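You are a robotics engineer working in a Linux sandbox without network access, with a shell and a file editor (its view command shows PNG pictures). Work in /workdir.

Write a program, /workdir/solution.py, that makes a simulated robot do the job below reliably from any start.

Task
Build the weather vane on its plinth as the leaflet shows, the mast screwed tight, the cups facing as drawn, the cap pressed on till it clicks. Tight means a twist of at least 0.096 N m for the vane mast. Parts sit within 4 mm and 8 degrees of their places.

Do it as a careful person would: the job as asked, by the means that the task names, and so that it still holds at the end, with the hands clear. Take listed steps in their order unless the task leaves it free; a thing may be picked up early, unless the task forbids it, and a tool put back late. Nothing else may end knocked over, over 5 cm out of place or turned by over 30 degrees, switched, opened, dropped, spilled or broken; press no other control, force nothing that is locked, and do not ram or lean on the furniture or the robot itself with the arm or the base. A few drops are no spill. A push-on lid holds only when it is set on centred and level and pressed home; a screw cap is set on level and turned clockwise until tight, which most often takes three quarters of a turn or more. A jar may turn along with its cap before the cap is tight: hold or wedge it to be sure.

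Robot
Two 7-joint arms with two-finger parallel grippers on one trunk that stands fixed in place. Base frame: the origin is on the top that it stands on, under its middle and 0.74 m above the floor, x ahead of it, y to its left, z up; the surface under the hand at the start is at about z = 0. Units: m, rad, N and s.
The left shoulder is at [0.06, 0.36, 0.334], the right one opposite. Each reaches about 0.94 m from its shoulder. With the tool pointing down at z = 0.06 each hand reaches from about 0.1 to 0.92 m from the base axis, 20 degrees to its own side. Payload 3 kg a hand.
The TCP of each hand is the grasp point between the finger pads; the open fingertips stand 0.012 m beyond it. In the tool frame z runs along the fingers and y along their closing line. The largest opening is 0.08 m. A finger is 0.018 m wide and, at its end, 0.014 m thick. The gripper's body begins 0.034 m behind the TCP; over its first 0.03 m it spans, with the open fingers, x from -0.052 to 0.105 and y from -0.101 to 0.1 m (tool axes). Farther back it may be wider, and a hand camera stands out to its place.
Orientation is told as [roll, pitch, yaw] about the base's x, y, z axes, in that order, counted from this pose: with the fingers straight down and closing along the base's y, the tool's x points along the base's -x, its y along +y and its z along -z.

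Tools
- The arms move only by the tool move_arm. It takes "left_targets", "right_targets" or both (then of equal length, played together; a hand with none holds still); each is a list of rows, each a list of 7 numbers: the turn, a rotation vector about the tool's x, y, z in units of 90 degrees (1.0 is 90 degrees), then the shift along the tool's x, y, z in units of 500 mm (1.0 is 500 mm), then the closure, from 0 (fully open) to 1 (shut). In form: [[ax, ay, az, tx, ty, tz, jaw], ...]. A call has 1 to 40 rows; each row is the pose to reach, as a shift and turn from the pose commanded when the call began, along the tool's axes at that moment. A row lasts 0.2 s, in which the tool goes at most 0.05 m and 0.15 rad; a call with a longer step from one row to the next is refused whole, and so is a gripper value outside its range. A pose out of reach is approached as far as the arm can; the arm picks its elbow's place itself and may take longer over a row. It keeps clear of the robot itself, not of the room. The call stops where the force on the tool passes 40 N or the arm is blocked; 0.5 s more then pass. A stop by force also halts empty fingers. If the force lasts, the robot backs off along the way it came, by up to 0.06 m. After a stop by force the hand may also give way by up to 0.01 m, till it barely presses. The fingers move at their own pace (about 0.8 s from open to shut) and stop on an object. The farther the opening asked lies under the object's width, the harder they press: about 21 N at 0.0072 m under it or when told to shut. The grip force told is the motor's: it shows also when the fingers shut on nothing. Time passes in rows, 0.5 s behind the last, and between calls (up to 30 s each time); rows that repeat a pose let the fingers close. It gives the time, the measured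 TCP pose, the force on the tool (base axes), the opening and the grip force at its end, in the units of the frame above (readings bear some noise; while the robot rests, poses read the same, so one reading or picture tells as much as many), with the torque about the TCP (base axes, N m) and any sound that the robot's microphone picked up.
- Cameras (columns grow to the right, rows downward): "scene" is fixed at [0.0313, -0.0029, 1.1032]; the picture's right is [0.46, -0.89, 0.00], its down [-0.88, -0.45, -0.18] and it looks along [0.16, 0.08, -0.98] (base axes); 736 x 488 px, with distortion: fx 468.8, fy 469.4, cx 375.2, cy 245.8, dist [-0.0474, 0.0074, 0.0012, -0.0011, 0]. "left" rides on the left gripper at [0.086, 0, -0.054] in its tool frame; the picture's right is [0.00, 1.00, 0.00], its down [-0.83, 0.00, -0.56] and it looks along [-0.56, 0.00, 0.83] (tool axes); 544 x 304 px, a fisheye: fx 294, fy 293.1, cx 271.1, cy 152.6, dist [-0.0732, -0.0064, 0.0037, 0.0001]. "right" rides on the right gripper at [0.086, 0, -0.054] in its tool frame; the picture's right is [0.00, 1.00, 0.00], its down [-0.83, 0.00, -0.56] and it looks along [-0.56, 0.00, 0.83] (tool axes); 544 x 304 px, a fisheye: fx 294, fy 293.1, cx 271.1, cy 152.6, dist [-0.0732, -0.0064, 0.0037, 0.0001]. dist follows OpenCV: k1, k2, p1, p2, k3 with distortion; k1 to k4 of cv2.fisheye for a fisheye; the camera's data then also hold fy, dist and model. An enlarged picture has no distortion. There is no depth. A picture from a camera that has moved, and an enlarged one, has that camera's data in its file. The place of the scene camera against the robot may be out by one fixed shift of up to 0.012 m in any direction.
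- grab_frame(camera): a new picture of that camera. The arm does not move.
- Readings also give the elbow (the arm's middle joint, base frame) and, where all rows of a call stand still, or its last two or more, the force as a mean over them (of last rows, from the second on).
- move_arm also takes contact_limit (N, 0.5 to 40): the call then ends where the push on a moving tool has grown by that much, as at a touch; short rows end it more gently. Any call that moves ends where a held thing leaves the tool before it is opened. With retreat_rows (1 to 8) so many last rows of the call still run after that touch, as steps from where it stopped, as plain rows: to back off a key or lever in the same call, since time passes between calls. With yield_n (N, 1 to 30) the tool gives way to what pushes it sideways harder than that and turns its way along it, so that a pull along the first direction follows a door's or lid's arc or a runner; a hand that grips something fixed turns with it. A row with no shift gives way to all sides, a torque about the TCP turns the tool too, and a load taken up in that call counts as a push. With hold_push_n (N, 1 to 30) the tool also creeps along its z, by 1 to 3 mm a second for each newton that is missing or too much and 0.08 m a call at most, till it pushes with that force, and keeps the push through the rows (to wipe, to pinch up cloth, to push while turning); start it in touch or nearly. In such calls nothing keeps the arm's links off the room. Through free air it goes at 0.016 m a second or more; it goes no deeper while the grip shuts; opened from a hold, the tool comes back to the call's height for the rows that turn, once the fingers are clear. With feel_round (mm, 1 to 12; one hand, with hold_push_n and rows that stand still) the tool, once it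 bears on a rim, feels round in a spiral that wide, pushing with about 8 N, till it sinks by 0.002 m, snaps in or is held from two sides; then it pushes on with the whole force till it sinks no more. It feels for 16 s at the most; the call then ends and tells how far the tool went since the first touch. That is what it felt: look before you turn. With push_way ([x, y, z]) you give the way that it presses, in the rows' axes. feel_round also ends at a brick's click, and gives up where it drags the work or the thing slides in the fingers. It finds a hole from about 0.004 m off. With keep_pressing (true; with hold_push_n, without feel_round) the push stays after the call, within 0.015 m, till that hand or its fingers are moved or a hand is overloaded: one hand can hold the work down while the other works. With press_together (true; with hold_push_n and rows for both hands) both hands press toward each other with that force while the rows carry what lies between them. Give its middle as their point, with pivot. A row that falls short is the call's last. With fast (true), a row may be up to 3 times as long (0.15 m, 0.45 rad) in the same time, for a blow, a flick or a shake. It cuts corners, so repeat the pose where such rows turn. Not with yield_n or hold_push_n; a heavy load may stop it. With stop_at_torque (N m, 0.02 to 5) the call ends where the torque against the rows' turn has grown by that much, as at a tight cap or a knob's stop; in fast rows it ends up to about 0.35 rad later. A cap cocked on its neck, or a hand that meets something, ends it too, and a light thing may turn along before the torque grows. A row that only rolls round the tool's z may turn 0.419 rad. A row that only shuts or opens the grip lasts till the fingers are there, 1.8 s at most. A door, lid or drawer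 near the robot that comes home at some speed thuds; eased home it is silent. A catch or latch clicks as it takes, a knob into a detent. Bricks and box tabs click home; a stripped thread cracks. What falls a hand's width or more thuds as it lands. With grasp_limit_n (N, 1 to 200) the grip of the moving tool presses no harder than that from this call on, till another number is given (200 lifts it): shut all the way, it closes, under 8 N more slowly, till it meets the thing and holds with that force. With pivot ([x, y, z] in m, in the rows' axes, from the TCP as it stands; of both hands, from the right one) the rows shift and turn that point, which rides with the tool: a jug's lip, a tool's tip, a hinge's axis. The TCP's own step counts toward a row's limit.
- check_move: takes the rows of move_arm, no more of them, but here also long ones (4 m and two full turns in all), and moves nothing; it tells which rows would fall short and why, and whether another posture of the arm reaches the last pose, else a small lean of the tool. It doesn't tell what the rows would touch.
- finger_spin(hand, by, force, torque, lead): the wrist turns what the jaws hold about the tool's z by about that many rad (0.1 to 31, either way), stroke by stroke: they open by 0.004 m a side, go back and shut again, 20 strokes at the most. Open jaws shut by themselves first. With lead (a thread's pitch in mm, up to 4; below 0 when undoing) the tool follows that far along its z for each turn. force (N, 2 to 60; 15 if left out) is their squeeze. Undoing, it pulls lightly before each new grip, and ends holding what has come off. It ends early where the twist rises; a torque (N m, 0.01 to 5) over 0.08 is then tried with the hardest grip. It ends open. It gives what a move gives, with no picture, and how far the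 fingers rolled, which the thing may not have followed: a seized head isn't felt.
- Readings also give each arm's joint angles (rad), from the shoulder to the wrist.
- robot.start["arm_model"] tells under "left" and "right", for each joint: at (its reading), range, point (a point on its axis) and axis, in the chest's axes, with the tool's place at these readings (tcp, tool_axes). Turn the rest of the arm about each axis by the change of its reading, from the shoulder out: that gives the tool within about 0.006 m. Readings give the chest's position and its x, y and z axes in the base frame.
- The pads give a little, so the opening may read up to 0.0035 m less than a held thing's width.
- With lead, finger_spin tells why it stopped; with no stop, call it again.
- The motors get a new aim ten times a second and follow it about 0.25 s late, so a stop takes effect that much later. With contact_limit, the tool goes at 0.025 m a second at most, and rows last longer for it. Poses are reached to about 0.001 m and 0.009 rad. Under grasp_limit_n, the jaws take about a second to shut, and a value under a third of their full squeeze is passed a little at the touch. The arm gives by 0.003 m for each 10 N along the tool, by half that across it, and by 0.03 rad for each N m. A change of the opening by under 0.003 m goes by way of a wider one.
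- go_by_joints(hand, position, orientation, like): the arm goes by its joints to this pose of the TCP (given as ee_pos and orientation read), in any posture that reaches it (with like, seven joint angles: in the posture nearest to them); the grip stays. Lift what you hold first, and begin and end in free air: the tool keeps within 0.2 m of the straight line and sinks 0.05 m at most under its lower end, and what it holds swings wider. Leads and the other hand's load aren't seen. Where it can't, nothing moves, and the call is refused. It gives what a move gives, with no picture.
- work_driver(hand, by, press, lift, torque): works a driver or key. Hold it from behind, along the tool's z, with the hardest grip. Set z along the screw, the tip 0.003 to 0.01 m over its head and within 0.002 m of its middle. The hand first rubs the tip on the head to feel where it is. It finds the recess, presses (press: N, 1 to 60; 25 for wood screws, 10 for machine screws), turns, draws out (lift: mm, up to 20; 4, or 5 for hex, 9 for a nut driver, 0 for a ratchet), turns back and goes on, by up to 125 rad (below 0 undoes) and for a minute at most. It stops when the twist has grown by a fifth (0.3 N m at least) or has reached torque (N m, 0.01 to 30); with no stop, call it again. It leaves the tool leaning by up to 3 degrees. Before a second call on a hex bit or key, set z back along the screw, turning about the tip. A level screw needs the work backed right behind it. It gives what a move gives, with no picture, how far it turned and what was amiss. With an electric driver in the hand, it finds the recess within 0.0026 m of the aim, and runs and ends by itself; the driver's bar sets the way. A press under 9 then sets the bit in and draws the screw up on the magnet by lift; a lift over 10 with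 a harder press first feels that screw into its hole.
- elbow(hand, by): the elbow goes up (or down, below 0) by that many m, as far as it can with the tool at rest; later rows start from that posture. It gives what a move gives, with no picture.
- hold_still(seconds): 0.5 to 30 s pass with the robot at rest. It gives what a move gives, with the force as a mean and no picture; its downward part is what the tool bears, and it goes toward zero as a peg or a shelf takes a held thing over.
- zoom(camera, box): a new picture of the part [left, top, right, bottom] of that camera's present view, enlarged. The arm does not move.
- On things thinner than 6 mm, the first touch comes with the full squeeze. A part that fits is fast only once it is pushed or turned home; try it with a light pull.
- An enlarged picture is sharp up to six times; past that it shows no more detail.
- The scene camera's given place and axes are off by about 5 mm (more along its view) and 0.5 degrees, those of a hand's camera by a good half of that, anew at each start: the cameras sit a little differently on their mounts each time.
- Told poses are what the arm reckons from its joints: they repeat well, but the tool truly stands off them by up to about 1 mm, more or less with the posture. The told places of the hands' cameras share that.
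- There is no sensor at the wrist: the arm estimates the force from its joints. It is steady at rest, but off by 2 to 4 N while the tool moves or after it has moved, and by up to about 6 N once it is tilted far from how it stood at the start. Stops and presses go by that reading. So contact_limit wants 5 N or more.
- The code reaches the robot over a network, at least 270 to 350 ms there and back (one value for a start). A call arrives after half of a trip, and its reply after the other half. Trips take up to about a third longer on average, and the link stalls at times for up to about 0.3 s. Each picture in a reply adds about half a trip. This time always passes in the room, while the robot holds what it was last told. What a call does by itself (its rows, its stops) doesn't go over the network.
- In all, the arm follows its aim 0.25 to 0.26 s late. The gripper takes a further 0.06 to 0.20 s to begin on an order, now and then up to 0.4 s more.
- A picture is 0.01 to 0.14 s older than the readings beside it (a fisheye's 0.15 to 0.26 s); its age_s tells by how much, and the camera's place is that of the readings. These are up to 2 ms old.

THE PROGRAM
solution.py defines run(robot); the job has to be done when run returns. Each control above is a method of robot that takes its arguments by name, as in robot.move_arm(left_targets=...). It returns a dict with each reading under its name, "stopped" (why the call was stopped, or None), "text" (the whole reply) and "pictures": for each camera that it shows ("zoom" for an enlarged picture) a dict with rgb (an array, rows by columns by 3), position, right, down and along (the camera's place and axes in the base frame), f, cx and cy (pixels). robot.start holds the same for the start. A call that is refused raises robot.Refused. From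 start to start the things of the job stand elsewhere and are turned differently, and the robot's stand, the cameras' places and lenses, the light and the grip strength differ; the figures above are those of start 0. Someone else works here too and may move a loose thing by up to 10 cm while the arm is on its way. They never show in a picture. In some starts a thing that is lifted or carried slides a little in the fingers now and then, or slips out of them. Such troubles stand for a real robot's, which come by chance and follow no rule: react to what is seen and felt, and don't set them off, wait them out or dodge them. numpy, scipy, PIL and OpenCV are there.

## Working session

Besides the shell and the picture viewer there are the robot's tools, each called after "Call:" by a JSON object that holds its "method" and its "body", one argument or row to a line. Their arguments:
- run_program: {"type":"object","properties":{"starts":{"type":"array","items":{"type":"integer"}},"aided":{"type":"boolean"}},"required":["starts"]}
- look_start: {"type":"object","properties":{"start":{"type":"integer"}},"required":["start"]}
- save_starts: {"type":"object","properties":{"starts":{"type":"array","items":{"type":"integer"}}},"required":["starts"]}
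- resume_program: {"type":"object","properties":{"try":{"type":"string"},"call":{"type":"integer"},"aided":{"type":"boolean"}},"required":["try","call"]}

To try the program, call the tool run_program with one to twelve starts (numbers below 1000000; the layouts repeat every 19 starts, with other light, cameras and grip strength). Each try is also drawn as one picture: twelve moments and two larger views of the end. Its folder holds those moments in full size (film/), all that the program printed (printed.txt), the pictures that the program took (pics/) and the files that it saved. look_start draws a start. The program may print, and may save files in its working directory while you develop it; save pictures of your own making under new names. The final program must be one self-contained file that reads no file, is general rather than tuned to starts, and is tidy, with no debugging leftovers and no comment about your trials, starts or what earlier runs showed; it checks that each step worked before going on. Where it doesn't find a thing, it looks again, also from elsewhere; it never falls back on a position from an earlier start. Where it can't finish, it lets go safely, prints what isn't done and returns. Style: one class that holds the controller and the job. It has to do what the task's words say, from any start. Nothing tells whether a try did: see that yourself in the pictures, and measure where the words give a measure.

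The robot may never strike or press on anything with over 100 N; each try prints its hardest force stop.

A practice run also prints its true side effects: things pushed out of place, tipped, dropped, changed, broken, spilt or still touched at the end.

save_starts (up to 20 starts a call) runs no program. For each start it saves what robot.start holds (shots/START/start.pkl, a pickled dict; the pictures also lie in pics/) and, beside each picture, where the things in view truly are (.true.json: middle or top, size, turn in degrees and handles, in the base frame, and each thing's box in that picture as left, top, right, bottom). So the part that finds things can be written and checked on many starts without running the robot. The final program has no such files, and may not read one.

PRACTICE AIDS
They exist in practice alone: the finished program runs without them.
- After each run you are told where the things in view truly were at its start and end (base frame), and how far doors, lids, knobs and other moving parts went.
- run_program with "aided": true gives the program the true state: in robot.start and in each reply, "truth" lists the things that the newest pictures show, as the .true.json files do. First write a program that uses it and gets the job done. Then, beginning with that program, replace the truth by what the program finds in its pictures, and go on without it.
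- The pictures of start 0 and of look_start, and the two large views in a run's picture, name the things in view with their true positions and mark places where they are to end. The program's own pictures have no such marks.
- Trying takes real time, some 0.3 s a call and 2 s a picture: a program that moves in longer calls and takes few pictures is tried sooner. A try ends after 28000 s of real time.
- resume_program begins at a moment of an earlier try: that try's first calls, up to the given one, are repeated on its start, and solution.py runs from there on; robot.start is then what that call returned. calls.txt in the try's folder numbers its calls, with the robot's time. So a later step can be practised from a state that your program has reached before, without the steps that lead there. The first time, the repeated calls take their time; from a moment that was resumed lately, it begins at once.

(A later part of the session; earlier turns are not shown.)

```bash
cd /workdir && cat dev/p1_geom.py dev/p2_kit.py
```

```text
"""Builds the weather vane kit on its plinth with two arms.

Every part has a small solid model.  Parts are found by colour and outline, and their poses are refined by laying
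the model's edges on enlarged pictures of the hand cameras.  One hand carries a part while the other one watches
it from the side until it is over its seat.  Lengths are metres, except in the models, which are in millimetres.
"""
import bisect
import functools
import heapq
import itertools
from types import SimpleNamespace as Record

import cv2
import numpy as np
from scipy.linalg import block_diag
from scipy.sparse.csgraph import dijkstra
from scipy.spatial import ConvexHull
from scipy.spatial.distance import cdist
from scipy.spatial.transform import Rotation

MM = 0.001
PI = np.pi
X, Y, Z = np.eye(3)


# ---------------------------------------------------------------------------------------------------- geometry

def rot(vector):
    return Rotation.from_rotvec(np.array(vector, float)).as_matrix()


def rotvec(matrix):
    return Rotation.from_matrix(matrix).as_rotvec()


def pose(position=(0, 0, 0), turn=np.eye(3)):
    T = np.eye(4)
    T[:3, :3], T[:3, 3] = turn, position
    return T


def inv(T):
    return pose(-T[:3, :3].T @ T[:3, 3], T[:3, :3].T)


def apply(T, points):
    return np.asarray(points) @ T[:3, :3].T + T[:3, 3]


def shifted(T, shift):
    return pose(T[:3, 3] + shift, T[:3, :3])


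def twisted(T, twist, about):
    """T shifted by twist[:3] and turned by twist[3:] about a point, all in the base frame."""
    turn = rot(twist[3:])
    return pose(about + twist[:3] + turn @ (T[:3, 3] - about), turn @ T[:3, :3])


def norm(vectors):
    return np.linalg.norm(vectors, axis=-1)


def unit(vectors):
    return vectors / (norm(vectors)[..., None] + 1e-12)


def angle(a, b):
    return np.arccos(np.clip(unit(a) @ unit(b), -1, 1))


def heading(vector):
    return np.arctan2(vector[1], vector[0])


def yawed(turn, position=(0, 0, 0)):
    return pose(position, rot(Z * turn))


def wrap(value, period=2 * PI):
    return (value + period / 2) % period - period / 2


def aligning(a, b):
    """The least rotation that takes the direction a to b."""
    axis = np.cross(a, b)
    return rot(unit(axis if norm(axis) > 1e-9 else np.cross(a, [0.6, 0.8, 0.0])) * angle(a, b))


def slack(shift, tilt, yaw, rise=None):
    """How far a thing may be off, in millimetres and degrees."""
    return np.concatenate([np.array([shift, shift, shift if rise is None else rise]) * MM,
                           np.radians([tilt, tilt, yaw])])


# ------------------------------------------------------------------------------------------------ solid models

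def box(x, y, z, bevel=0.0):
    """Corners of a box; each argument is a range or a width about zero."""
    spans = [s if np.ndim(s) else (-s / 2, s / 2) for s in (x, y, z)]
    corners = np.array(list(itertools.product(*[(a + bevel, b - bevel) for a, b in spans])))
    if not bevel:
        return corners
    ball = unit(np.array([v for v in itertools.product((-1, -0.42, 0, 0.42, 1), repeat=3) if np.abs(v).max() == 1]))
    return (corners[:, None] + bevel * ball).reshape(-1, 3)


def ring(radius, z, n=48):
    a = np.arange(n) * 2 * PI / n
    return np.stack([radius * np.cos(a), radius * np.sin(a), np.full(n, z)], 1)


def lathe(*profile):
    return np.concatenate([ring(radius, z) for radius, z in profile])


def drum(radius, low, high, bevel):
    return lathe((radius - bevel, low), (radius, low + bevel), (radius, high - bevel), (radius - bevel, high))


def plate(outline, thickness):
    return np.array([(x, y, z) for x, z in outline for y in (-thickness / 2, thickness / 2)])


def hole(x, length, width, z):
    """The rim of a rectangular hole in a face that looks up."""
    return np.array([(x + a * length / 2, b * width / 2, z) for a, b in ((-1, -1), (1, -1), (1, 1), (-1, 1))]), Z


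def around(items, count):
    """Copies of point sets or marks, turned evenly about z."""
    turns = [rot(Z * k * 2 * PI / count).T for k in range(count)]
    return [(item[0] @ R, item[1] @ R) if isinstance(item, tuple) else item @ R for R in turns for item in items]


def surface(hull, spacing):
    """Points spread over a convex hull, its corners first."""
    random = np.random.default_rng(0)
    faces = hull.points[hull.simplices]
    areas = norm(np.cross(faces[:, 1] - faces[:, 0], faces[:, 2] - faces[:, 0]))
    chosen = random.choice(len(faces), int(4 * areas.sum() / spacing ** 2), p=areas / areas.sum())
    inner = np.einsum('nk,nkj->nj', random.dirichlet((0.5, 0.5, 0.5), len(chosen)), faces[chosen])
    points = np.concatenate([hull.points[hull.vertices], inner])
    return points[np.unique((points / spacing).round(), axis=0, return_index=True)[1]]


def model(solids, marks=(), spacing=5, **facts):
    """A union of convex solids with lines drawn on it, as planes, edges and points on its surface."""
    m = Record(solids=[], planes=[], ends=[], normals=[], sharp=[], points=np.zeros((0, 3)), **facts)
    for points in solids:
        hull = ConvexHull(points * MM)
        m.solids.append(hull.points[hull.vertices])
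        m.planes.append(np.unique(hull.equations.round(7), axis=0))
        m.points = np.concatenate([m.points, surface(hull, spacing * MM)])
        faces = hull.equations[:, :3]
        for i, k in itertools.product(range(len(faces)), range(3)):
            j = hull.neighbors[i, k]
            bend = faces[i] @ faces[j]
            if i < j and bend < 0.99999:
                m.ends.append(hull.points[np.delete(hull.simplices[i], k)])
                m.normals.append((faces[i], faces[j]))
                m.sharp.append(bend < 0.85)
    for loop, normal in marks:
        for a, b in zip(loop, np.roll(loop, -1, 0)) if len(loop) > 2 else [loop]:
            m.ends.append(np.array([a, b]) * MM)
            m.normals.append((normal, normal))
            m.sharp.append(True)
    m.ends, m.normals, m.sharp = np.array(m.ends), np.array(m.normals), np.array(m.sharp)
    m.corners = np.concatenate(m.solids) if solids else m.ends.reshape(-1, 3)
    m.middle = (m.corners.min(0) + m.corners.max(0)) / 2
    m.radius = norm(m.corners - m.middle).max()
    return m


# ----------------------------------------------------------------------------------------------------- the kit

HALF, FULL = range(0, 91, 10), range(0, 360, 15)
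RESCUE = 3


def grips(points, closing, width, cost=0.0, leans=range(-90, 91, 10), back=0):
    """Tool poses that put the middle of the pads on the points, leaning about the closing line by so many degrees."""
    down = X if closing is Z else unit(closing * closing[2] - Z)
    result = []
    for point, lean, side in itertools.product(points, leans, (1, -1)):
        along = rot(closing * np.radians(lean)) @ down
        turn = np.stack([np.cross(side * closing, along), side * closing, along], 1)
        result.append(Record(T=pose((point - (3 + back) * along) * MM, turn), width=width * MM, cost=cost, flat=False))
    return result


def edge_grips(point, closing, width, thickness, cost=RESCUE):
    """Grips on the edges of a plate that lies flat, with the fingertips just short of what it lies on."""
    result = grips([point], closing, width, cost, [way * lean for way in (1, -1) for lean in (35, 45, 55, 70, 90, 110, 130)])
    for grip in result:
        across, _, along = grip.T[:3, :3].T
        side = np.sign(along[1])
        shift = -9 * (along + across * np.clip(2 * side * across[1], -1, 1))
        shift[1] = side * (thickness / 2 - 1 - 9 * (abs(along[1]) + abs(across[1])))
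        grip.T, grip.flat = shifted(grip.T, shift * MM), True
    return result


def turns(count, flips=False):
    """The poses in which a part looks the same; one that flips turns over about the height given."""
    result = [yawed(k * 2 * PI / count) for k in range(count)]
    return result + [pose(Z * 2 * flips * MM, rot(X * PI)) @ T for T in result] if flips else result


def part_model(solids, marks=(), same=(np.eye(4),), rests=(-Z,), peg=0, grips=(), spacing=5, dyed=None):
    """A part's model.  Its stances are, for each way to rest, the turns about the upright that look unlike."""
    m = model(solids, marks, spacing, same=same, rests=unit(np.array(rests)), peg=peg * MM, grips=grips, stances=[])
    m.dyed, m.body = m.solids[:dyed], part_model(solids[:-1]) if peg else m
    for rest in m.rests:
        alike = sum(rest @ T[:3, :3] @ rest > 0.99 for T in same)
        yaws = np.radians(np.arange(0, 360 / alike, 5 if m.radius > 0.06 else 15)) if alike < 12 else [0]
        m.stances.append([rot(Z * yaw) @ aligning(rest, -Z) for yaw in yaws])
    return m


def bores(height):
    return [(ring(4.2, height + 0.01), Z), (ring(4.2, -0.01), -Z)]


def tab(length, width, depth):
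    return np.concatenate([box(length, width, (1.1 - depth, 0.2)), box(length - 1.6, width - 1.6, (-depth, 0))])


def cone_of_cup(*profile):
    return lathe(*profile) @ rot(Y * PI / 2).T + 25 * Z


def build_kit():
    """The parts.  Each has its origin where it rests on its seat, and z up as built.

    `peg` is how far it reaches into its seat, and `rests` are its own directions that can point down on a table.
    A grip that costs as much as RESCUE only serves to move a part to a better place.
    """
    rose = [(np.array([a + (0.4,), b + (0.4,)]), Z) for a, b in
            (((0, 0), (17.2, 17.2)), ((17.2, 17.2), (45, 0)), ((17.2, -17.2), (45, 0)))]
    return {
        'plinth': part_model(
            [box(130, 130, (-24.5, 0)), lathe((3, 0), (3, 10.3), (2.1, 11.2))],
            [(ring(45.2, 0.4, 96), Z)] + around(rose + [hole(53, 6.4, 26.4, 0)], 4), same=turns(4), spacing=7),
        'mast': part_model(
            [drum(10, 0, 84.5, 0.8), lathe((3, 84.5), (3, 190.5), (2, 192))],
            same=turns(12), rests=[-Z, X], spacing=4, dyed=1,
            grips=grips([(0, 0, 173)], Y, 6, leans=[0]) + grips([(0, 0, 72)], Y, 20, 1.5)
            + grips([(0, 0, 20)], Y, 20, RESCUE, (60, 90, 120)) + grips([(0, 0, 130)], Y, 6, RESCUE, (60, 90, 120))),
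        'tile': part_model(
            [box(40, 6, (0, 36), 1.1), tab(26, 6, 11)], same=turns(2), rests=[-Z, Y, X, Z], peg=11,
            grips=grips([(0, 0, 25)], X, 40, 0.3) + grips([(x, 0, 26) for x in (-9, 9)], Y, 6)
            + grips([(13, 0, 3)], Y, 6, RESCUE, FULL)
            + edge_grips((0, 0, 25), X, 40, 6, 1.5) + edge_grips((0, 0, 12.5), Z, 47, 6)),
        'bead': part_model(
            [drum(9, 0, 14, 1.5)], bores(14), same=turns(12, 7), rests=[-Z, X],
            grips=grips([(0, 0, 11)], Y, 18, 0, HALF) + grips([(0, 0, 7)], Y, 18, 0.5, HALF, 2)
            + grips([(0, 0, 7)], Z, 14, RESCUE, (0, 15), 2)),
        'shaft': part_model(
            [box(200, 12, (5, 16)), drum(12, 0, 20, 1)],
            [hole(80, 20.5, 4.5, 16), hole(-80, 20.5, 4.5, 16)] + bores(20), same=turns(2), rests=[-Z, Y, Z],
            grips=grips([(0, 0, 12)], Y, 24) + grips([(x, 0, 12) for x in (-60, 60)], Y, 12, RESCUE)),
        'fin': part_model(
            [plate([(-30, 0), (26, 0), (4, 38), (-45, 38)], 4), tab(20, 4, 10)], peg=10,
            rests=[-Z, Y, -Y, Z, (-0.43, 0, -0.9), (-0.93, 0, -0.37), (0.87, 0, 0.5)],
            grips=grips([(-3, 0, 23)], Y, 4) + grips([(-25, 0, 29)], Y, 4, 2)
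            + grips([(-22, 0, 6), (12, 0, 6)], Y, 4, RESCUE, FULL)
            + edge_grips((-15, 0, 22), np.array([0.9, 0, 0.436]), 47, 4, 1.5) + edge_grips((-2, 0, 14), Z, 48, 4)),
        'head': part_model(
            [plate([(-18, 0), (42, 0), (42, 1.7), (-18, 32)], 4), tab(20, 4, 10)], peg=10,
            rests=[-Z, Y, -Y, -X, (0.45, 0, 0.89), (0.29, 0, -0.96)],
            grips=grips([(-3, 0, 15)], Y, 4) + grips([(-10, 0, 21)], Y, 4, 1)
            + grips([(-3, 0, 0), (25, 0, 5)], Y, 4, RESCUE, FULL)
            + edge_grips((12, 0, 4), X, 60, 4) + edge_grips((-11, 0, 11), Z, 42, 4)),
        'spacer': part_model(
            [drum(7, 0, 42, 0.5)], bores(42), same=turns(12, 21), rests=[-Z, X],
            grips=grips([(0, 0, 37)], Y, 14, 0, HALF) + grips([(0, 0, 28)], Y, 14, 0.5, HALF, 3)
            + grips([(0, 0, 21)], Z, 42, RESCUE, (0, 15), 3)),
        'cross': part_model(
            [box(152, 16, (0, 10)), box(16, 152, (0, 10)), drum(12, 0, 22, 1)],
            around([hole(66, 8.4, 8.4, 10)], 4) + bores(22), same=turns(4), rests=[-Z, Z],
            grips=grips([(0, 0, 21)], unit(X + Y), 24) + grips([(0, 0, 21)], Y, 24)
            + grips([(50, 0, 7)], Y, 16, RESCUE)),
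        'cup': part_model(
            [cone_of_cup((14, -16), (21, 16), (20.1, 16.6)), box(14, 14, (0, 10)), tab(8, 8, 9)], peg=9,
            rests=[-Z, X, -X, (-0.21, 0.91, -0.36), (-0.21, -0.91, -0.36), (-0.21, 0, 0.98)],
            grips=grips([(0, 0, 25)], X, 33, 0.7, range(-170, 181, 10), back=14)
            + [grip for roll in (0, -0.35, 0.35, -0.7, 0.7)
               for grip in grips([(-6, 0, 25)], rot(X * roll) @ Y, 36, abs(roll), range(-135, 136, 15))]
            + [grip for roll in (-1.2, 1.2) for grip in grips([(17, 0, 25)], rot(X * roll) @ Y, 42, RESCUE, FULL)]),
        'cap': part_model(
            [lathe((9, 0), (9, 14.5), (7.5, 16.2), (5, 17.4), (1, 18))], same=turns(12), rests=[-Z, X, Z],
            grips=grips([(0, 0, 13)], Y, 18, 0, HALF) + grips([(0, 0, 10)], Y, 18, 0.5, range(0, 140, 10), 2)
            + grips([(0, 0, 9)], Z, 18, RESCUE, (0, 15), 2)),
    }


KIT = build_kit()

# What stands round the plinth, counted from the board's top under its middle: the board with its label, the table near
# it, points on the leaflet that leans behind it, and how much room the arms have ahead and to the left.
PLINTH_HEIGHT, BOARD_HEIGHT = 24.5 * MM, 19 * MM
BOARD = model([box((-132, 210), 836, (-19, 0))], spacing=50)
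BOARD_RIM = np.concatenate([np.linspace(a, b, 100) for a, b in BOARD.ends if a[2] == b[2] == 0])
LABEL = model([box((-126, -104), 112, (0, 0.5))], spacing=50)
TABLE = model([box((-230, 215), 1120, (-38, -19))], spacing=100)
LEAFLET = np.array([(0.235 + z / 4, y, z) for z in np.arange(-0.01, 0.26, 0.015) for y in np.linspace(-0.22, 0.22, 31)])
ROOM = np.array([0.415, 0.635])

# The edges of a fully open finger that its own hand's camera sees, in the tool's frame.
FINGER_EDGES = np.array([[(9, 43, -6.2), (9, 48, -6.2)], [(-9, 41.5, -5.95), (-9, 47.5, -5.95)],
                         [(-8, 48.56, -6), (8, 48.56, -6)], [(9, 49.4, -5), (9, 49.36, 6)],
                         [(9, 54.35, -5), (9, 54.24, 6)], [(9, 42, 8.9), (9, 52, 8.9)],
                         [(-9, 48.28, -7), (-9, 53.44, -17)], [(9, 56.02, -7), (9, 64.79, -20)],
                         [(9, 48.28, -7), (9, 56.92, -20)]])
OPEN_FINGERS = model([], [(edge * (1, side, 1), unit(X - Z)) for edge in FINGER_EDGES for side in (1, -1)])


@functools.lru_cache(maxsize=None)
def hand_model(opening):
    """The hand as boxes in the tool's frame, for an opening in whole millimetres."""
    half = opening / 2
    fingers = [box(18, (half, half + 14.5), (-6, 12)), box(20, (half + 8, half + 22), (-20, -6)),
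               box(22, (half + 6, half + 27), (-34, -20))]
    body = [box(40, 202, (-50, -34)), box(52, 206, (-100, -50)), box(44, 206, (-150, -100)), box(88, 88, (-160, -108)),
            box((-53, -26), 34, (-80, -42)), box((72, 92), 32, (-60, -41)), box((68, 108), 32, (-82, -50)),
            box((25, 70), 16, (-104, -63))]
    m = model(fingers + [finger * (1, -1, 1) for finger in fingers] + body, spacing=8)
    m.boxes = np.array([bounds(solid) for solid in m.solids])
    return m


def bounds(points):
    """The middle and the half sizes of the box round the points."""
    return (points.min(0) + points.max(0)) / 2, (points.max(0) - points.min(0)) / 2
```

```bash
cd /workdir && cat dev/p3_fit.py dev/p4_arm.py dev/p5_find.py
```

```text
# ----------------------------------------------------------------------------------- laying models on pictures

def make_view(rgb, T, f, cx, cy):
    """A picture without distortion; T is the camera's pose (x to the right, y down, z along the view)."""
    return Record(rgb=rgb, smooth=cv2.GaussianBlur(rgb.astype(np.float32), (0, 0), 0.9), T=T, f=f,
                  centre=np.array([cx, cy]), size=np.array(rgb.shape[1::-1]), slack=None)


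def project(view, points):
    local = apply(inv(view.T), points)
    return view.f * local[..., :2] / np.maximum(local[..., 2:], 1e-3) + view.centre


def back_project(view, pixels, height):
    rays = np.insert((np.asarray(pixels, float) - view.centre) / view.f, 2, 1, axis=-1) @ view.T[:3, :3].T
    return view.T[:3, 3] + rays * (height - view.T[2, 3]) / rays[..., 2:]


def hidden(eye, points, things, grow=-0.15 * MM):
    """Which of the points the things hide from the eye."""
    result = np.zeros(len(points), bool)
    for thing in things:
        back = inv(thing.T)
        start, local = apply(back, eye), apply(back, points)
        rays = unit(local - start)
        near = np.flatnonzero(norm(np.cross(thing.model.middle - start, rays)) < thing.model.radius + grow)
        for planes in thing.model.planes if len(near) else ():
            height = planes[:, :3] @ start + planes[:, 3] - grow
            if height.max() < 0.02:  # the camera's own housing
                continue
            rate = (local[near] - start) @ planes[:, :3].T
            cut = -height / np.where(np.abs(rate) < 1e-12, 1e-12, rate)
            enter = np.where(rate < 0, cut, 0).max(1)
            result[near] |= enter < np.where(rate >= 0, cut, 1).min(1).clip(max=1)
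    return result


def edge_points(view, thing, others=(), count=350):
    """Points on the visible edges of a thing: their places, pixels, and the edges' normals in the picture."""
    m, eye = thing.model, view.T[:3, 3]
    facing = np.einsum('ek,ejk->ej', unit(apply(inv(thing.T), eye) - m.ends.mean(1)), m.normals)
    outline = (facing[:, 0] > 0) != (facing[:, 1] > 0)
    chosen = outline | (m.sharp & (facing.min(1) > 0.08))
    ends = apply(thing.T, m.ends[chosen])
    pixels = project(view, ends)
    lengths = norm(pixels[:, 1] - pixels[:, 0]).clip(1e-6, 3000)
    lengths /= np.sqrt(np.maximum(1, lengths / 40))  # a long straight edge tells less than its length suggests
    total = np.cumsum(lengths)
    stations = np.arange(1.0, total[-1], max(2.0, total[-1] / (3 * count))) if len(total) else np.zeros(0)
    index = np.searchsorted(total, stations)
    share = ((total[index] - stations) / lengths[index])[:, None]
    points = ends[index, 0] * share + ends[index, 1] * (1 - share)
    normals = unit(pixels[index, 1] - pixels[index, 0])[:, ::-1] * (1, -1)
    at = project(view, points)
    keep = np.flatnonzero((at > 4).all(1) & (at < view.size - 5).all(1) & ((points - eye) @ view.T[:3, 2] > 0.02))
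    keep = keep[~hidden(eye, points[keep], [thing]) & ~hidden(eye, points[keep], others, 0.2 * MM)]
    keep = keep[np.linspace(0, len(keep) - 1, min(count, len(keep))).astype(int)]
    return points[keep], at[keep], normals[keep]


def edge_strength(view, pixels, normals, reach):
    """How marked an edge is (0 to 1) at each whole-pixel step along the normals."""
    steps = np.arange(-reach - 1, reach + 2)[None, :, None]
    profile = 0
    for side in (-1.5, 0, 1.5):
        grid = (pixels + side * normals[:, ::-1] * (1, -1))[:, None] + steps * normals[:, None]
        profile = profile + cv2.remap(view.smooth, grid.astype(np.float32), None, cv2.INTER_LINEAR,
                                      borderMode=cv2.BORDER_REPLICATE) / 3
    slope = norm(profile[:, 2:] - profile[:, :-2]) / (profile[:, 1:-1].mean(2) + 40)
    return slope / (slope + 0.08)


def nearest_edge(strength, expected, spread):
    """The offset and strength of the edge that best suits the expected offset, for each point."""
    reach = strength.shape[1] // 2
    left, middle, right = strength[:, :-2], strength[:, 1:-1], strength[:, 2:]
    slopes = [s / (1 - s) for s in (left, middle, right)]
    offsets = np.arange(1 - reach, reach) + np.clip(
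        0.5 * (slopes[0] - slopes[2]) / (slopes[0] - 2 * slopes[1] + slopes[2] - 1e-9), -0.5, 0.5)
    peaks = np.where((middle >= left) & (middle > right) & (middle > 0.2), middle, 0)
    best = (peaks ** 2 * np.exp(-0.5 * ((offsets - expected[:, None]) / spread) ** 2)).argmax(1)
    rows = np.arange(len(best))
    return offsets[rows, best], peaks[rows, best]


def fit(views, things, others=(), search=True):
    """Moves the things so that their edges lie on those in the views.

    thing.slack and view.slack (None for a fixed camera) tell how far each may be off, as a shift and a turn along
    its `axes` or those of the base.  Each thing gets its new pose T and its `match`, the share of its edges found.
    """
    movers = list(things) + [view for view in views if view.slack is not None]
    scales = block_diag(*(np.kron(np.eye(2), getattr(mover, 'axes', np.eye(3))) * mover.slack for mover in movers))
    first = [mover.T for mover in movers]
    pivots = [apply(thing.T, getattr(thing, 'pivot', thing.model.middle)) for thing in things]
    pivots += [pivots[0]] * (len(movers) - len(things))
    state = np.zeros(len(scales))
    for stage in range(0 if search else 1, 4):
        rows, samples, owners = [], [], []
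        for view, (k, thing) in itertools.product(views, enumerate(things)):
            points, pixels, normals = edge_points(view, thing, [t for t in (*things, *others) if t is not thing])
            if not len(points):
                continue
            depth = (points - view.T[:3, 3]) @ view.T[:3, 2]
            lean = -((pixels - view.centre) * normals).sum(1, keepdims=True) / view.f
            gain = np.hstack([normals, lean]) @ view.T[:3, :3].T * (view.f / depth)[:, None]
            row = np.zeros((len(points), len(state)))
            for j, mover in enumerate(movers):
                if mover is thing or mover is view:
                    lever = points - pivots[j] - (scales @ state)[6 * j:6 * j + 3]
                    row[:, 6 * j:6 * j + 6] = np.hstack([gain, np.cross(lever, gain)]) * (1 if j == k else -1)
            rows.append(row @ scales)
            samples.append((view, pixels, normals, np.maximum(0.6, 0.08 * MM * view.f / depth)))
            owners.append(np.full(len(points), k))
        if not rows:
            for thing in things:
                thing.match = 0.0
            return
        J, owners, noise = np.concatenate(rows), np.concatenate(owners), np.concatenate([s[3] for s in samples])
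        reach = int(np.clip(2.5 * np.percentile(norm(J), 90), 8, 110)) if stage == 0 else 10
        strength = np.concatenate([edge_strength(*sample[:3], reach) for sample in samples])
        step = sample_step(J, strength) if stage == 0 else np.zeros(len(state))
        for spread in (3.5, 2.5, 2.0, 1.5) if stage < 2 else (2.0, 1.5):
            offsets, peaks = nearest_edge(strength, J @ step, spread * noise[:, None] / 0.6)
            weights = peaks ** 2 / (1 + ((offsets - J @ step) / (spread * noise)) ** 2) ** 2 / (8 * noise ** 2)
            step = np.linalg.solve(J.T * weights @ J + np.eye(len(state)), J.T @ (weights * offsets) - state)
        state += step
        for j, mover in enumerate(movers):
            mover.T = twisted(first[j], (scales @ state)[6 * j:6 * j + 6], pivots[j])
    found = (np.abs(offsets - J @ step) < 2.5 * noise) * np.clip((peaks - 0.15) / 0.2, 0, 1)
    for k, thing in enumerate(things):
        thing.match = float(found[owners == k].mean()) if k in owners else 0.0


def sample_step(J, strength):
    """The step (in units of the slack) that puts the most points on edges, by sampling from coarse to fine."""
    random = np.random.default_rng(0)
    every = max(1, len(J) // 350)
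    J, strength = J[::every].astype(np.float32), strength[::every].astype(np.float32)
    reach = strength.shape[1] // 2
    base = np.arange(len(J))[:, None] * strength.shape[1] + reach
    best, width = np.zeros((1, J.shape[1])), 1.0
    scale = np.median(norm(J))
    while True:
        blur = max(1.0, 0.3 * width * scale)
        span = 2 * int(blur / 2) + 1
        wide = cv2.GaussianBlur(cv2.dilate(strength, np.ones((1, span))), (0, 0), blur, sigmaY=0.01).ravel()
        trials = np.concatenate([best, best[random.integers(len(best), size=1500)]
                                 + width * random.standard_normal((1500, J.shape[1]))])
        offsets = np.rint(J @ trials.T.astype(np.float32)).astype(int).clip(-reach, reach)
        scores = wide[base + offsets].mean(0) - 0.002 * (trials ** 2).sum(1)
        best = trials[np.argsort(-scores)[:40]]
        if width * scale < 2:
            return best[0]
        width *= 0.55


# ------------------------------------------------------------------------------------------------------ an arm

def make_arm(told, chest):
    axes = unit(np.array(told['axis']))
    return Record(at=np.array(told['at']), low=np.array(told['range'])[:, 0], high=np.array(told['range'])[:, 1],
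                  points=np.array(told['point']) + chest, axes=axes, spins=np.cross(np.eye(3), axes[:, None]),
                  tool=pose(told['tcp'] + chest, rot(rotvec(np.array(told['tool_axes']).T))))


def forward(arm, q):
    """For rows of joint angles: the tool's poses, and a point on each joint's axis and its direction."""
    turn, shift = np.tile(np.eye(3), (len(q), 1, 1)), np.zeros((len(q), 3))
    points, axes = np.zeros((2, len(q), 7, 3))
    for i, spin in enumerate(arm.spins):
        points[:, i], axes[:, i] = turn @ arm.points[i] + shift, turn @ arm.axes[i]
        by = (q[:, i] - arm.at[i])[:, None, None]
        turn = turn @ (np.eye(3) + np.sin(by) * spin + (1 - np.cos(by)) * (spin @ spin))
        shift = points[:, i] - turn @ arm.points[i]
    T = np.tile(np.eye(4), (len(q), 1, 1))
    T[:, :3, :3], T[:, :3, 3] = turn, shift
    return T @ arm.tool, points, axes


def inverse(arm, goals, seeds=None):
    """Postures with the elbow up for the tool's poses, and how awkward each is (infinite if out of reach)."""
    goals = np.array(goals).reshape(-1, 4, 4)
    if seeds is None:
        way = heading((goals[:, :3, 3] - 0.1 * goals[:, :3, 2] - arm.points[0]).T)
        yaw = np.arctan2(-goals[:, 1, 0] - goals[:, 0, 1], goals[:, 1, 1] - goals[:, 0, 0])
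        middle = (arm.low[6] + arm.high[6]) / 2
        seeds = np.tile([0, 0, 0, 2.3, 0, 0.9, 0], (len(goals), 1))
        seeds[:, 0], seeds[:, 6] = arm.axes[0, 2] * way, wrap(arm.axes[0, 2] * (way - yaw) - middle) + middle
    q = np.array(np.broadcast_to(seeds, (len(goals), 7)))
    for step in range(30):
        T, points, axes = forward(arm, q)
        error = np.hstack([goals[:, :3, 3] - T[:, :3, 3],
                           0.3 * rotvec(goals[:, :3, :3] @ T[:, :3, :3].transpose(0, 2, 1))])
        J = np.concatenate([np.cross(axes, T[:, None, :3, 3] - points), 0.3 * axes], 2)
        square = J.transpose(0, 2, 1) @ J
        drift = -q * (0, 0, 0.4, 0, 0.1, 0, 0) + np.maximum(0, arm.low + 0.3 - q) - np.maximum(0, q - arm.high + 0.3)
        drift *= step < 24
        rest = error[..., None] - J.transpose(0, 2, 1) @ drift[..., None]
        change = drift + (J @ np.linalg.solve(square + 1e-4 * np.eye(6), rest))[..., 0]
        q = np.clip(q + change / np.maximum(1, np.abs(change).max(1, keepdims=True) / 0.35), arm.low, arm.high)
    room = np.minimum(q - arm.low, arm.high - q) - (0.2, 0.2, 0.2, 0.07, 0.2, 0.15, 0.4)
    agility = np.sqrt(np.linalg.eigvalsh(square)[:, 0].clip(0))
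    cost = (np.maximum(0, 1 - room / 0.2) ** 2).sum(1) + q ** 2 @ (0, 0, 1, 0, 0.15, 0, 0)
    cost += 0.0015 / (agility + 1e-3) ** 2
    good = (norm(error) < 5e-4) & (room.min(1) > 0) & (np.abs(q[:, 2]) < 0.7) & (agility > 0.03)
    return q, np.where(good, cost, np.inf)


def links(arm, q):
    """For rows of joint angles: the tool's poses, and balls (x, y, z, radius) round the links from the foot up."""
    T, points, axes = forward(arm, q)
    shoulder, upper, elbow, wrist = points[:, 1], points[:, 2], points[:, 3], points[:, 5]
    fore = axes[:, 4] * np.sign(((wrist - elbow) * axes[:, 4]).sum(1, keepdims=True))
    balls = [(shoulder - Z * drop, radius) for drop, radius in ((0.3, 0.085), (0.22, 0.072), (0.15, 0.068), (0.08, 0.07))]
    balls += [(shoulder + (upper - shoulder) * share, 0.068) for share in (0.25, 0.5, 0.75)]
    for side in (1, -1):
        balls += [(shoulder + side * 0.068 * axes[:, 1], 0.066), (elbow + side * 0.05 * axes[:, 3], 0.066)]
    balls += [(wrist - back * fore, 0.062) for back in (0.34, 0.27, 0.2)]
    balls += [(wrist - back * fore + arm.axes[0, 2] * out * axes[:, 5], radius)
              for back, out, radius in ((0.15, 0.05, 0.045), (0.08, 0.075, 0.04), (0, 0.075, 0.055))]
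    balls += [(wrist, 0.058)] + [(T[:, :3, 3] - back * T[:, :3, 2], 0.05) for back in (0.18, 0.25)]
    return T, np.stack([np.insert(centre, 3, radius, axis=1) for centre, radius in balls], 1)


def box_gap(T, boxes, balls):
    """The least distance between boxes that ride with the tool and some balls."""
    local = (balls[:, :3] - T[:3, 3]) @ T[:3, :3]
    middle, half = bounds(np.concatenate([boxes[:, 0] - boxes[:, 1], boxes[:, 0] + boxes[:, 1]]))
    near = (np.abs(local - middle) - half).max(1) < balls[:, 3] + 0.03
    gaps = norm(np.maximum(np.abs(local[near, None] - boxes[:, 0]) - boxes[:, 1], 0)) - balls[near, 3:]
    return gaps.min(initial=0.03)


def as_balls(points, radius=0.0):
    return np.insert(np.asarray(points, float).reshape(-1, 3), 3, radius, axis=1)


# ---------------------------------------------------------------------------------------------- finding things

# Lightness, red less green and green less blue, as logarithms counted from the board's colour; then their spreads.
COLOURS = {'board': ((-0.06, -0.01, -0.01), (0.15, 0.035, 0.035)), 'black': ((-0.8, 0.02, 0.0), (0.3, 0.04, 0.04)),
           'white': ((0.5, 0.06, 0.05), (0.3, 0.045, 0.055)), 'wood': ((0.15, 0.16, 0.28), (0.4, 0.06, 0.08)),
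           'brown': ((-0.12, 0.34, 0.25), (0.25, 0.05, 0.06)), 'red': ((-0.25, 0.85, 0.08), (0.5, 0.25, 0.08)),
           'yellow': ((-0.2, 0.22, 0.95), (0.6, 0.07, 0.22)), 'blue': ((-0.3, -0.24, -0.42), (0.4, 0.08, 0.13)),
           'green': ((-0.25, -0.42, 0.38), (0.5, 0.13, 0.13))}
RIM = np.ones((9, 9), np.uint8)


def lies_over(thing, points):
    """Which of the points are straight over the thing's bounding box."""
    middle, half = bounds(thing.model.corners)
    return (np.abs(apply(inv(thing.T), points) - middle) < half)[..., :2].all(-1)


def outlined(view, region):
    """The pixels of a region that lie between sharp edges: what shows of a white thing on the pale table."""
    grey = np.uint8((np.log(view.smooth.mean(2) + 10) - 3.6).clip(0, 2) * 127)
    edges = cv2.Canny(grey, 14, 30, L2gradient=True) & region
    _, labels, boxes, _ = cv2.connectedComponentsWithStats(cv2.dilate(edges, RIM))
    filled = np.zeros_like(edges)
    for label in np.flatnonzero(boxes[:, 2:4].max(1) < 170):
        cv2.fillConvexPoly(filled, cv2.convexHull(cv2.findNonZero(edges * (labels == label))), 1)
    return filled > 0


def classify(view, board, wide=False):
    """Gives the view a map for each colour, and `open`: the pixels over the board or, if wide, the table round it."""
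    pixels = np.stack(np.meshgrid(*map(np.arange, view.size)), 2)
    top, foot = (back_project(view, pixels, board.T[2, 3] - depth) for depth in (0, BOARD_HEIGHT))
    inner = lies_over(board, top)
    outer = lies_over(Record(model=TABLE, T=board.T), foot) & ~inner & ~lies_over(board, foot) & wide
    table = cv2.erode(np.uint8(outer), RIM, iterations=2)
    view.open, logs = cv2.erode(np.uint8(inner), RIM[:3, :3]) | table, np.log(view.smooth + 10)
    for region in inner, outer:
        logs[region] -= np.median(logs[region], 0) if region.any() else 0
    shade = logs @ np.float32([[1 / 3, 1, 0], [1 / 3, -1, 1], [1 / 3, 0, -1]])
    light = cv2.medianBlur(np.uint8(128 + 100 * (shade[..., 0] * view.open).clip(-1, 1)), 121)
    shade[..., 0] -= ((light - 128.0) / 100).clip(-0.4, 0.2)
    odds = np.array([(1 + (((shade - mean) / spread) ** 2).sum(2) / 10) ** -7 / spread.prod()
                     for mean, spread in np.float32(list(COLOURS.values()))])
    view.maps = dict(zip(COLOURS, odds / odds.sum(0)))
    glare, pale = view.smooth[..., :2].min(2) > 235, view.smooth[..., 2] > 222
    view.maps['white'][glare], view.maps['wood'][glare] = pale[glare], ~pale[glare]
    view.maps['white'][outlined(view, table) & (norm(shade / (1, 0.15, 0.15)) < 1)] = 1


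def cover(view, T, solids):
    """The silhouette of some solids with a margin, and the pixel at its top left."""
    outlines = [project(view, apply(T, solid)).clip(-300, 850) for solid in solids
                if apply(inv(view.T) @ T, solid)[:, 2].min() > 0.03]
    corners = np.concatenate(outlines or [[(0, 0)]]).astype(int)
    low, high = corners.min(0) - 6, corners.max(0) + 7
    mask = np.zeros((high - low)[::-1], np.uint8)
    for outline in outlines:
        cv2.fillConvexPoly(mask, cv2.convexHull(np.int32((outline - low) * 8)), 1, shift=3)
    return mask, low


def window(image, corner, size):
    """A part of an image, with zeros beyond its border."""
    return cv2.warpAffine(image, np.float32([[1, 0, -corner[0]], [0, 1, -corner[1]]]), tuple(map(int, size)))


def blot(view, thing):
    """Marks the pixels of a known thing as telling nothing about any other."""
    mask, corner = cover(view, thing.T, thing.model.solids)
    view.open &= 1 - window(cv2.dilate(mask, RIM[:4, :4]), -corner, view.size)


def overlap(view, colour, mask, corner, reach=(0, 0)):
    """For shifts of a silhouette: the area in it that has the colour, and the area that tells for or against it."""
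    frame = corner - reach, np.add(mask.shape[::-1], np.multiply(reach, 2))
    shown = np.float32(window(view.open, *frame))
    tint = window(view.maps[colour], *frame) * shown
    inside, visible, beside = [
        cv2.matchTemplate(image, np.float32(template), cv2.TM_CCORR) if any(reach) else np.vdot(image, template)
        for image, template in ((tint, mask), (shown, mask), (tint, cv2.dilate(mask, RIM) - mask))]
    return inside / (mask.sum() + 1), (visible + 0.8 * beside) / (mask.sum() + 1)


def agreement(views, thing):
    """How well the colours in the views bear out a thing's pose (0 to 1), and in how many views' worth it shows."""
    middle, inside, shown = apply(thing.T, thing.model.middle), 0, 0
    for view in views:
        margin = 1.5 * view.f * thing.model.radius / norm(middle - view.T[:3, 3])
        if (np.abs(project(view, middle) - view.size / 2) < view.size / 2 + margin).all():
            inside, shown = np.add((inside, shown), overlap(view, thing.colour, *cover(view, thing.T, thing.model.dyed)))
    return inside / (shown + 0.1), shown


def showing(m, turn):
    """The model of what shows of a resting part: if it stands, its peg may be in a holder."""
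    return m.body if turn[2, 2] > 0.9 else m


def guesses(view, thing, ground, count):
    """For each patch of the thing's colour and each way to rest, so many poses that explain the patch best."""
    m = thing.model
    middle, half = bounds(np.concatenate(m.dyed))

    def resting(pixel, stance):
        point = back_project(view, pixel, 0.04)
        for _ in range(2):
            point = back_project(view, pixel, ground(point) + ((middle - m.corners) @ stance[2]).max())
        return point

    patches = cv2.morphologyEx(np.uint8(view.maps[thing.colour] > 0.5) & view.open, cv2.MORPH_CLOSE, RIM[:5, :5])
    for left, top, width, height, area in cv2.connectedComponentsWithStats(patches)[2][1:]:
        centre = np.array([left + width / 2, top + height / 2])
        span = 2 * norm(half) * view.f / norm(back_project(view, centre, 0.02) - view.T[:3, 3])
        for stances in m.stances if np.hypot(width, height) > 0.3 * span else ():
            point, solids, scored = resting(centre, stances[0]), showing(m, stances[0]).dyed, []
            for stance in stances:
                mask, corner = cover(view, pose(point - stance @ middle, stance), solids)
                if area > 0.25 * mask.sum():
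                    reach = np.abs(np.subtract(mask.shape[::-1], (width + 12, height + 12))) // 2 + 4
                    inside, shown = overlap(view, thing.colour, mask, corner, reach)
                    _, score, _, at = cv2.minMaxLoc(inside / np.maximum(shown, 0.7))
                    scored.append((score, centre + at - reach, stance))
            for score, pixel, stance in heapq.nlargest(count, scored, key=lambda item: item[0]):
                if score > 0.3:
                    yield pose(resting(pixel, stance) - stance @ middle, stance)


def tumbled(views, thing, start):
    """The poses near a given one, but turned any way, that suit the colours best: for a thing that leans on others."""
    def placed(T):
        return Record(model=thing.model, colour=thing.colour, T=T)

    random, best = np.random.default_rng(0), [start]
    views = heapq.nlargest(5, views, key=lambda view: agreement([view], placed(start))[1] * random.uniform(0.7, 1))
    for count, shift, turn in (150, 10, 0), (900, 2, 2), (400, 4, 0.3), (300, 2.5, 0.15), (300, 1.2, 0.07):
        twists = random.normal(0, [shift * MM] * 3 + [turn] * 3, (count, 6))
        best += [twisted(T, twist, apply(T, thing.model.middle)) for T, twist in zip(itertools.cycle(best), twists)]
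        best = heapq.nlargest(8, best, key=lambda T: agreement(views, placed(T))[0])
    return best


def gap_between(m, first, second):
    """How far two poses of a model differ: the least shift of a corner that takes one to the other."""
    return min(norm(apply(first @ same, m.corners[::7]) - apply(second, m.corners[::7])).max() for same in m.same)


def find(views, thing, others, ground, last_seen=(), seats=(), thorough=False, count=3):
    """The best pose of a thing in the views by colours and edges, as a record with a score."""
    def candidate(T, leeway=None):
        return Record(model=showing(thing.model, T), colour=thing.colour, T=T, slack=leeway)

    def belief(T):
        return agreement(views, candidate(T))[0] * (1 if T[2, 2] > 0.9 else 0.9)

    def sources():
        yield last_seen, 1.15
        poses = [*seats, *(T for view in views for T in guesses(view, thing, ground, count))]
        yield poses, 1
        if thorough and poses:
            yield tumbled(views, thing, max(poses, key=belief)), 0.9

    best, enough = Record(score=0), 0.7 if thorough else 0.6
    for poses, trust in sources():
        tried = []
        for T in sorted(poses, key=belief, reverse=True):
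            if len(tried) >= count ** 2 or belief(T) < max(0.25, 0.8 * best.score):
                break
            if all(gap_between(thing.model, T, other) > 2 * MM + 0.1 * thing.model.radius for other in tried):
                tried.append(T)
                for leeway, share in (slack(2.5, 0.4, 6, 1), trust), (slack(3, 5, 6, 3), 0.8):
                    trial = candidate(T, leeway)
                    fit([view for view in views if agreement([view], trial)[1] > 0.2], [trial], others)
                    trial.score = share * trial.match * belief(trial.T); TRIED.append(trial)
                    best = max(best, trial, key=lambda trial: trial.score)
                    if best.score > enough:
                        break
        if best.score > enough:
            break
    return best
TRIED=[]
```

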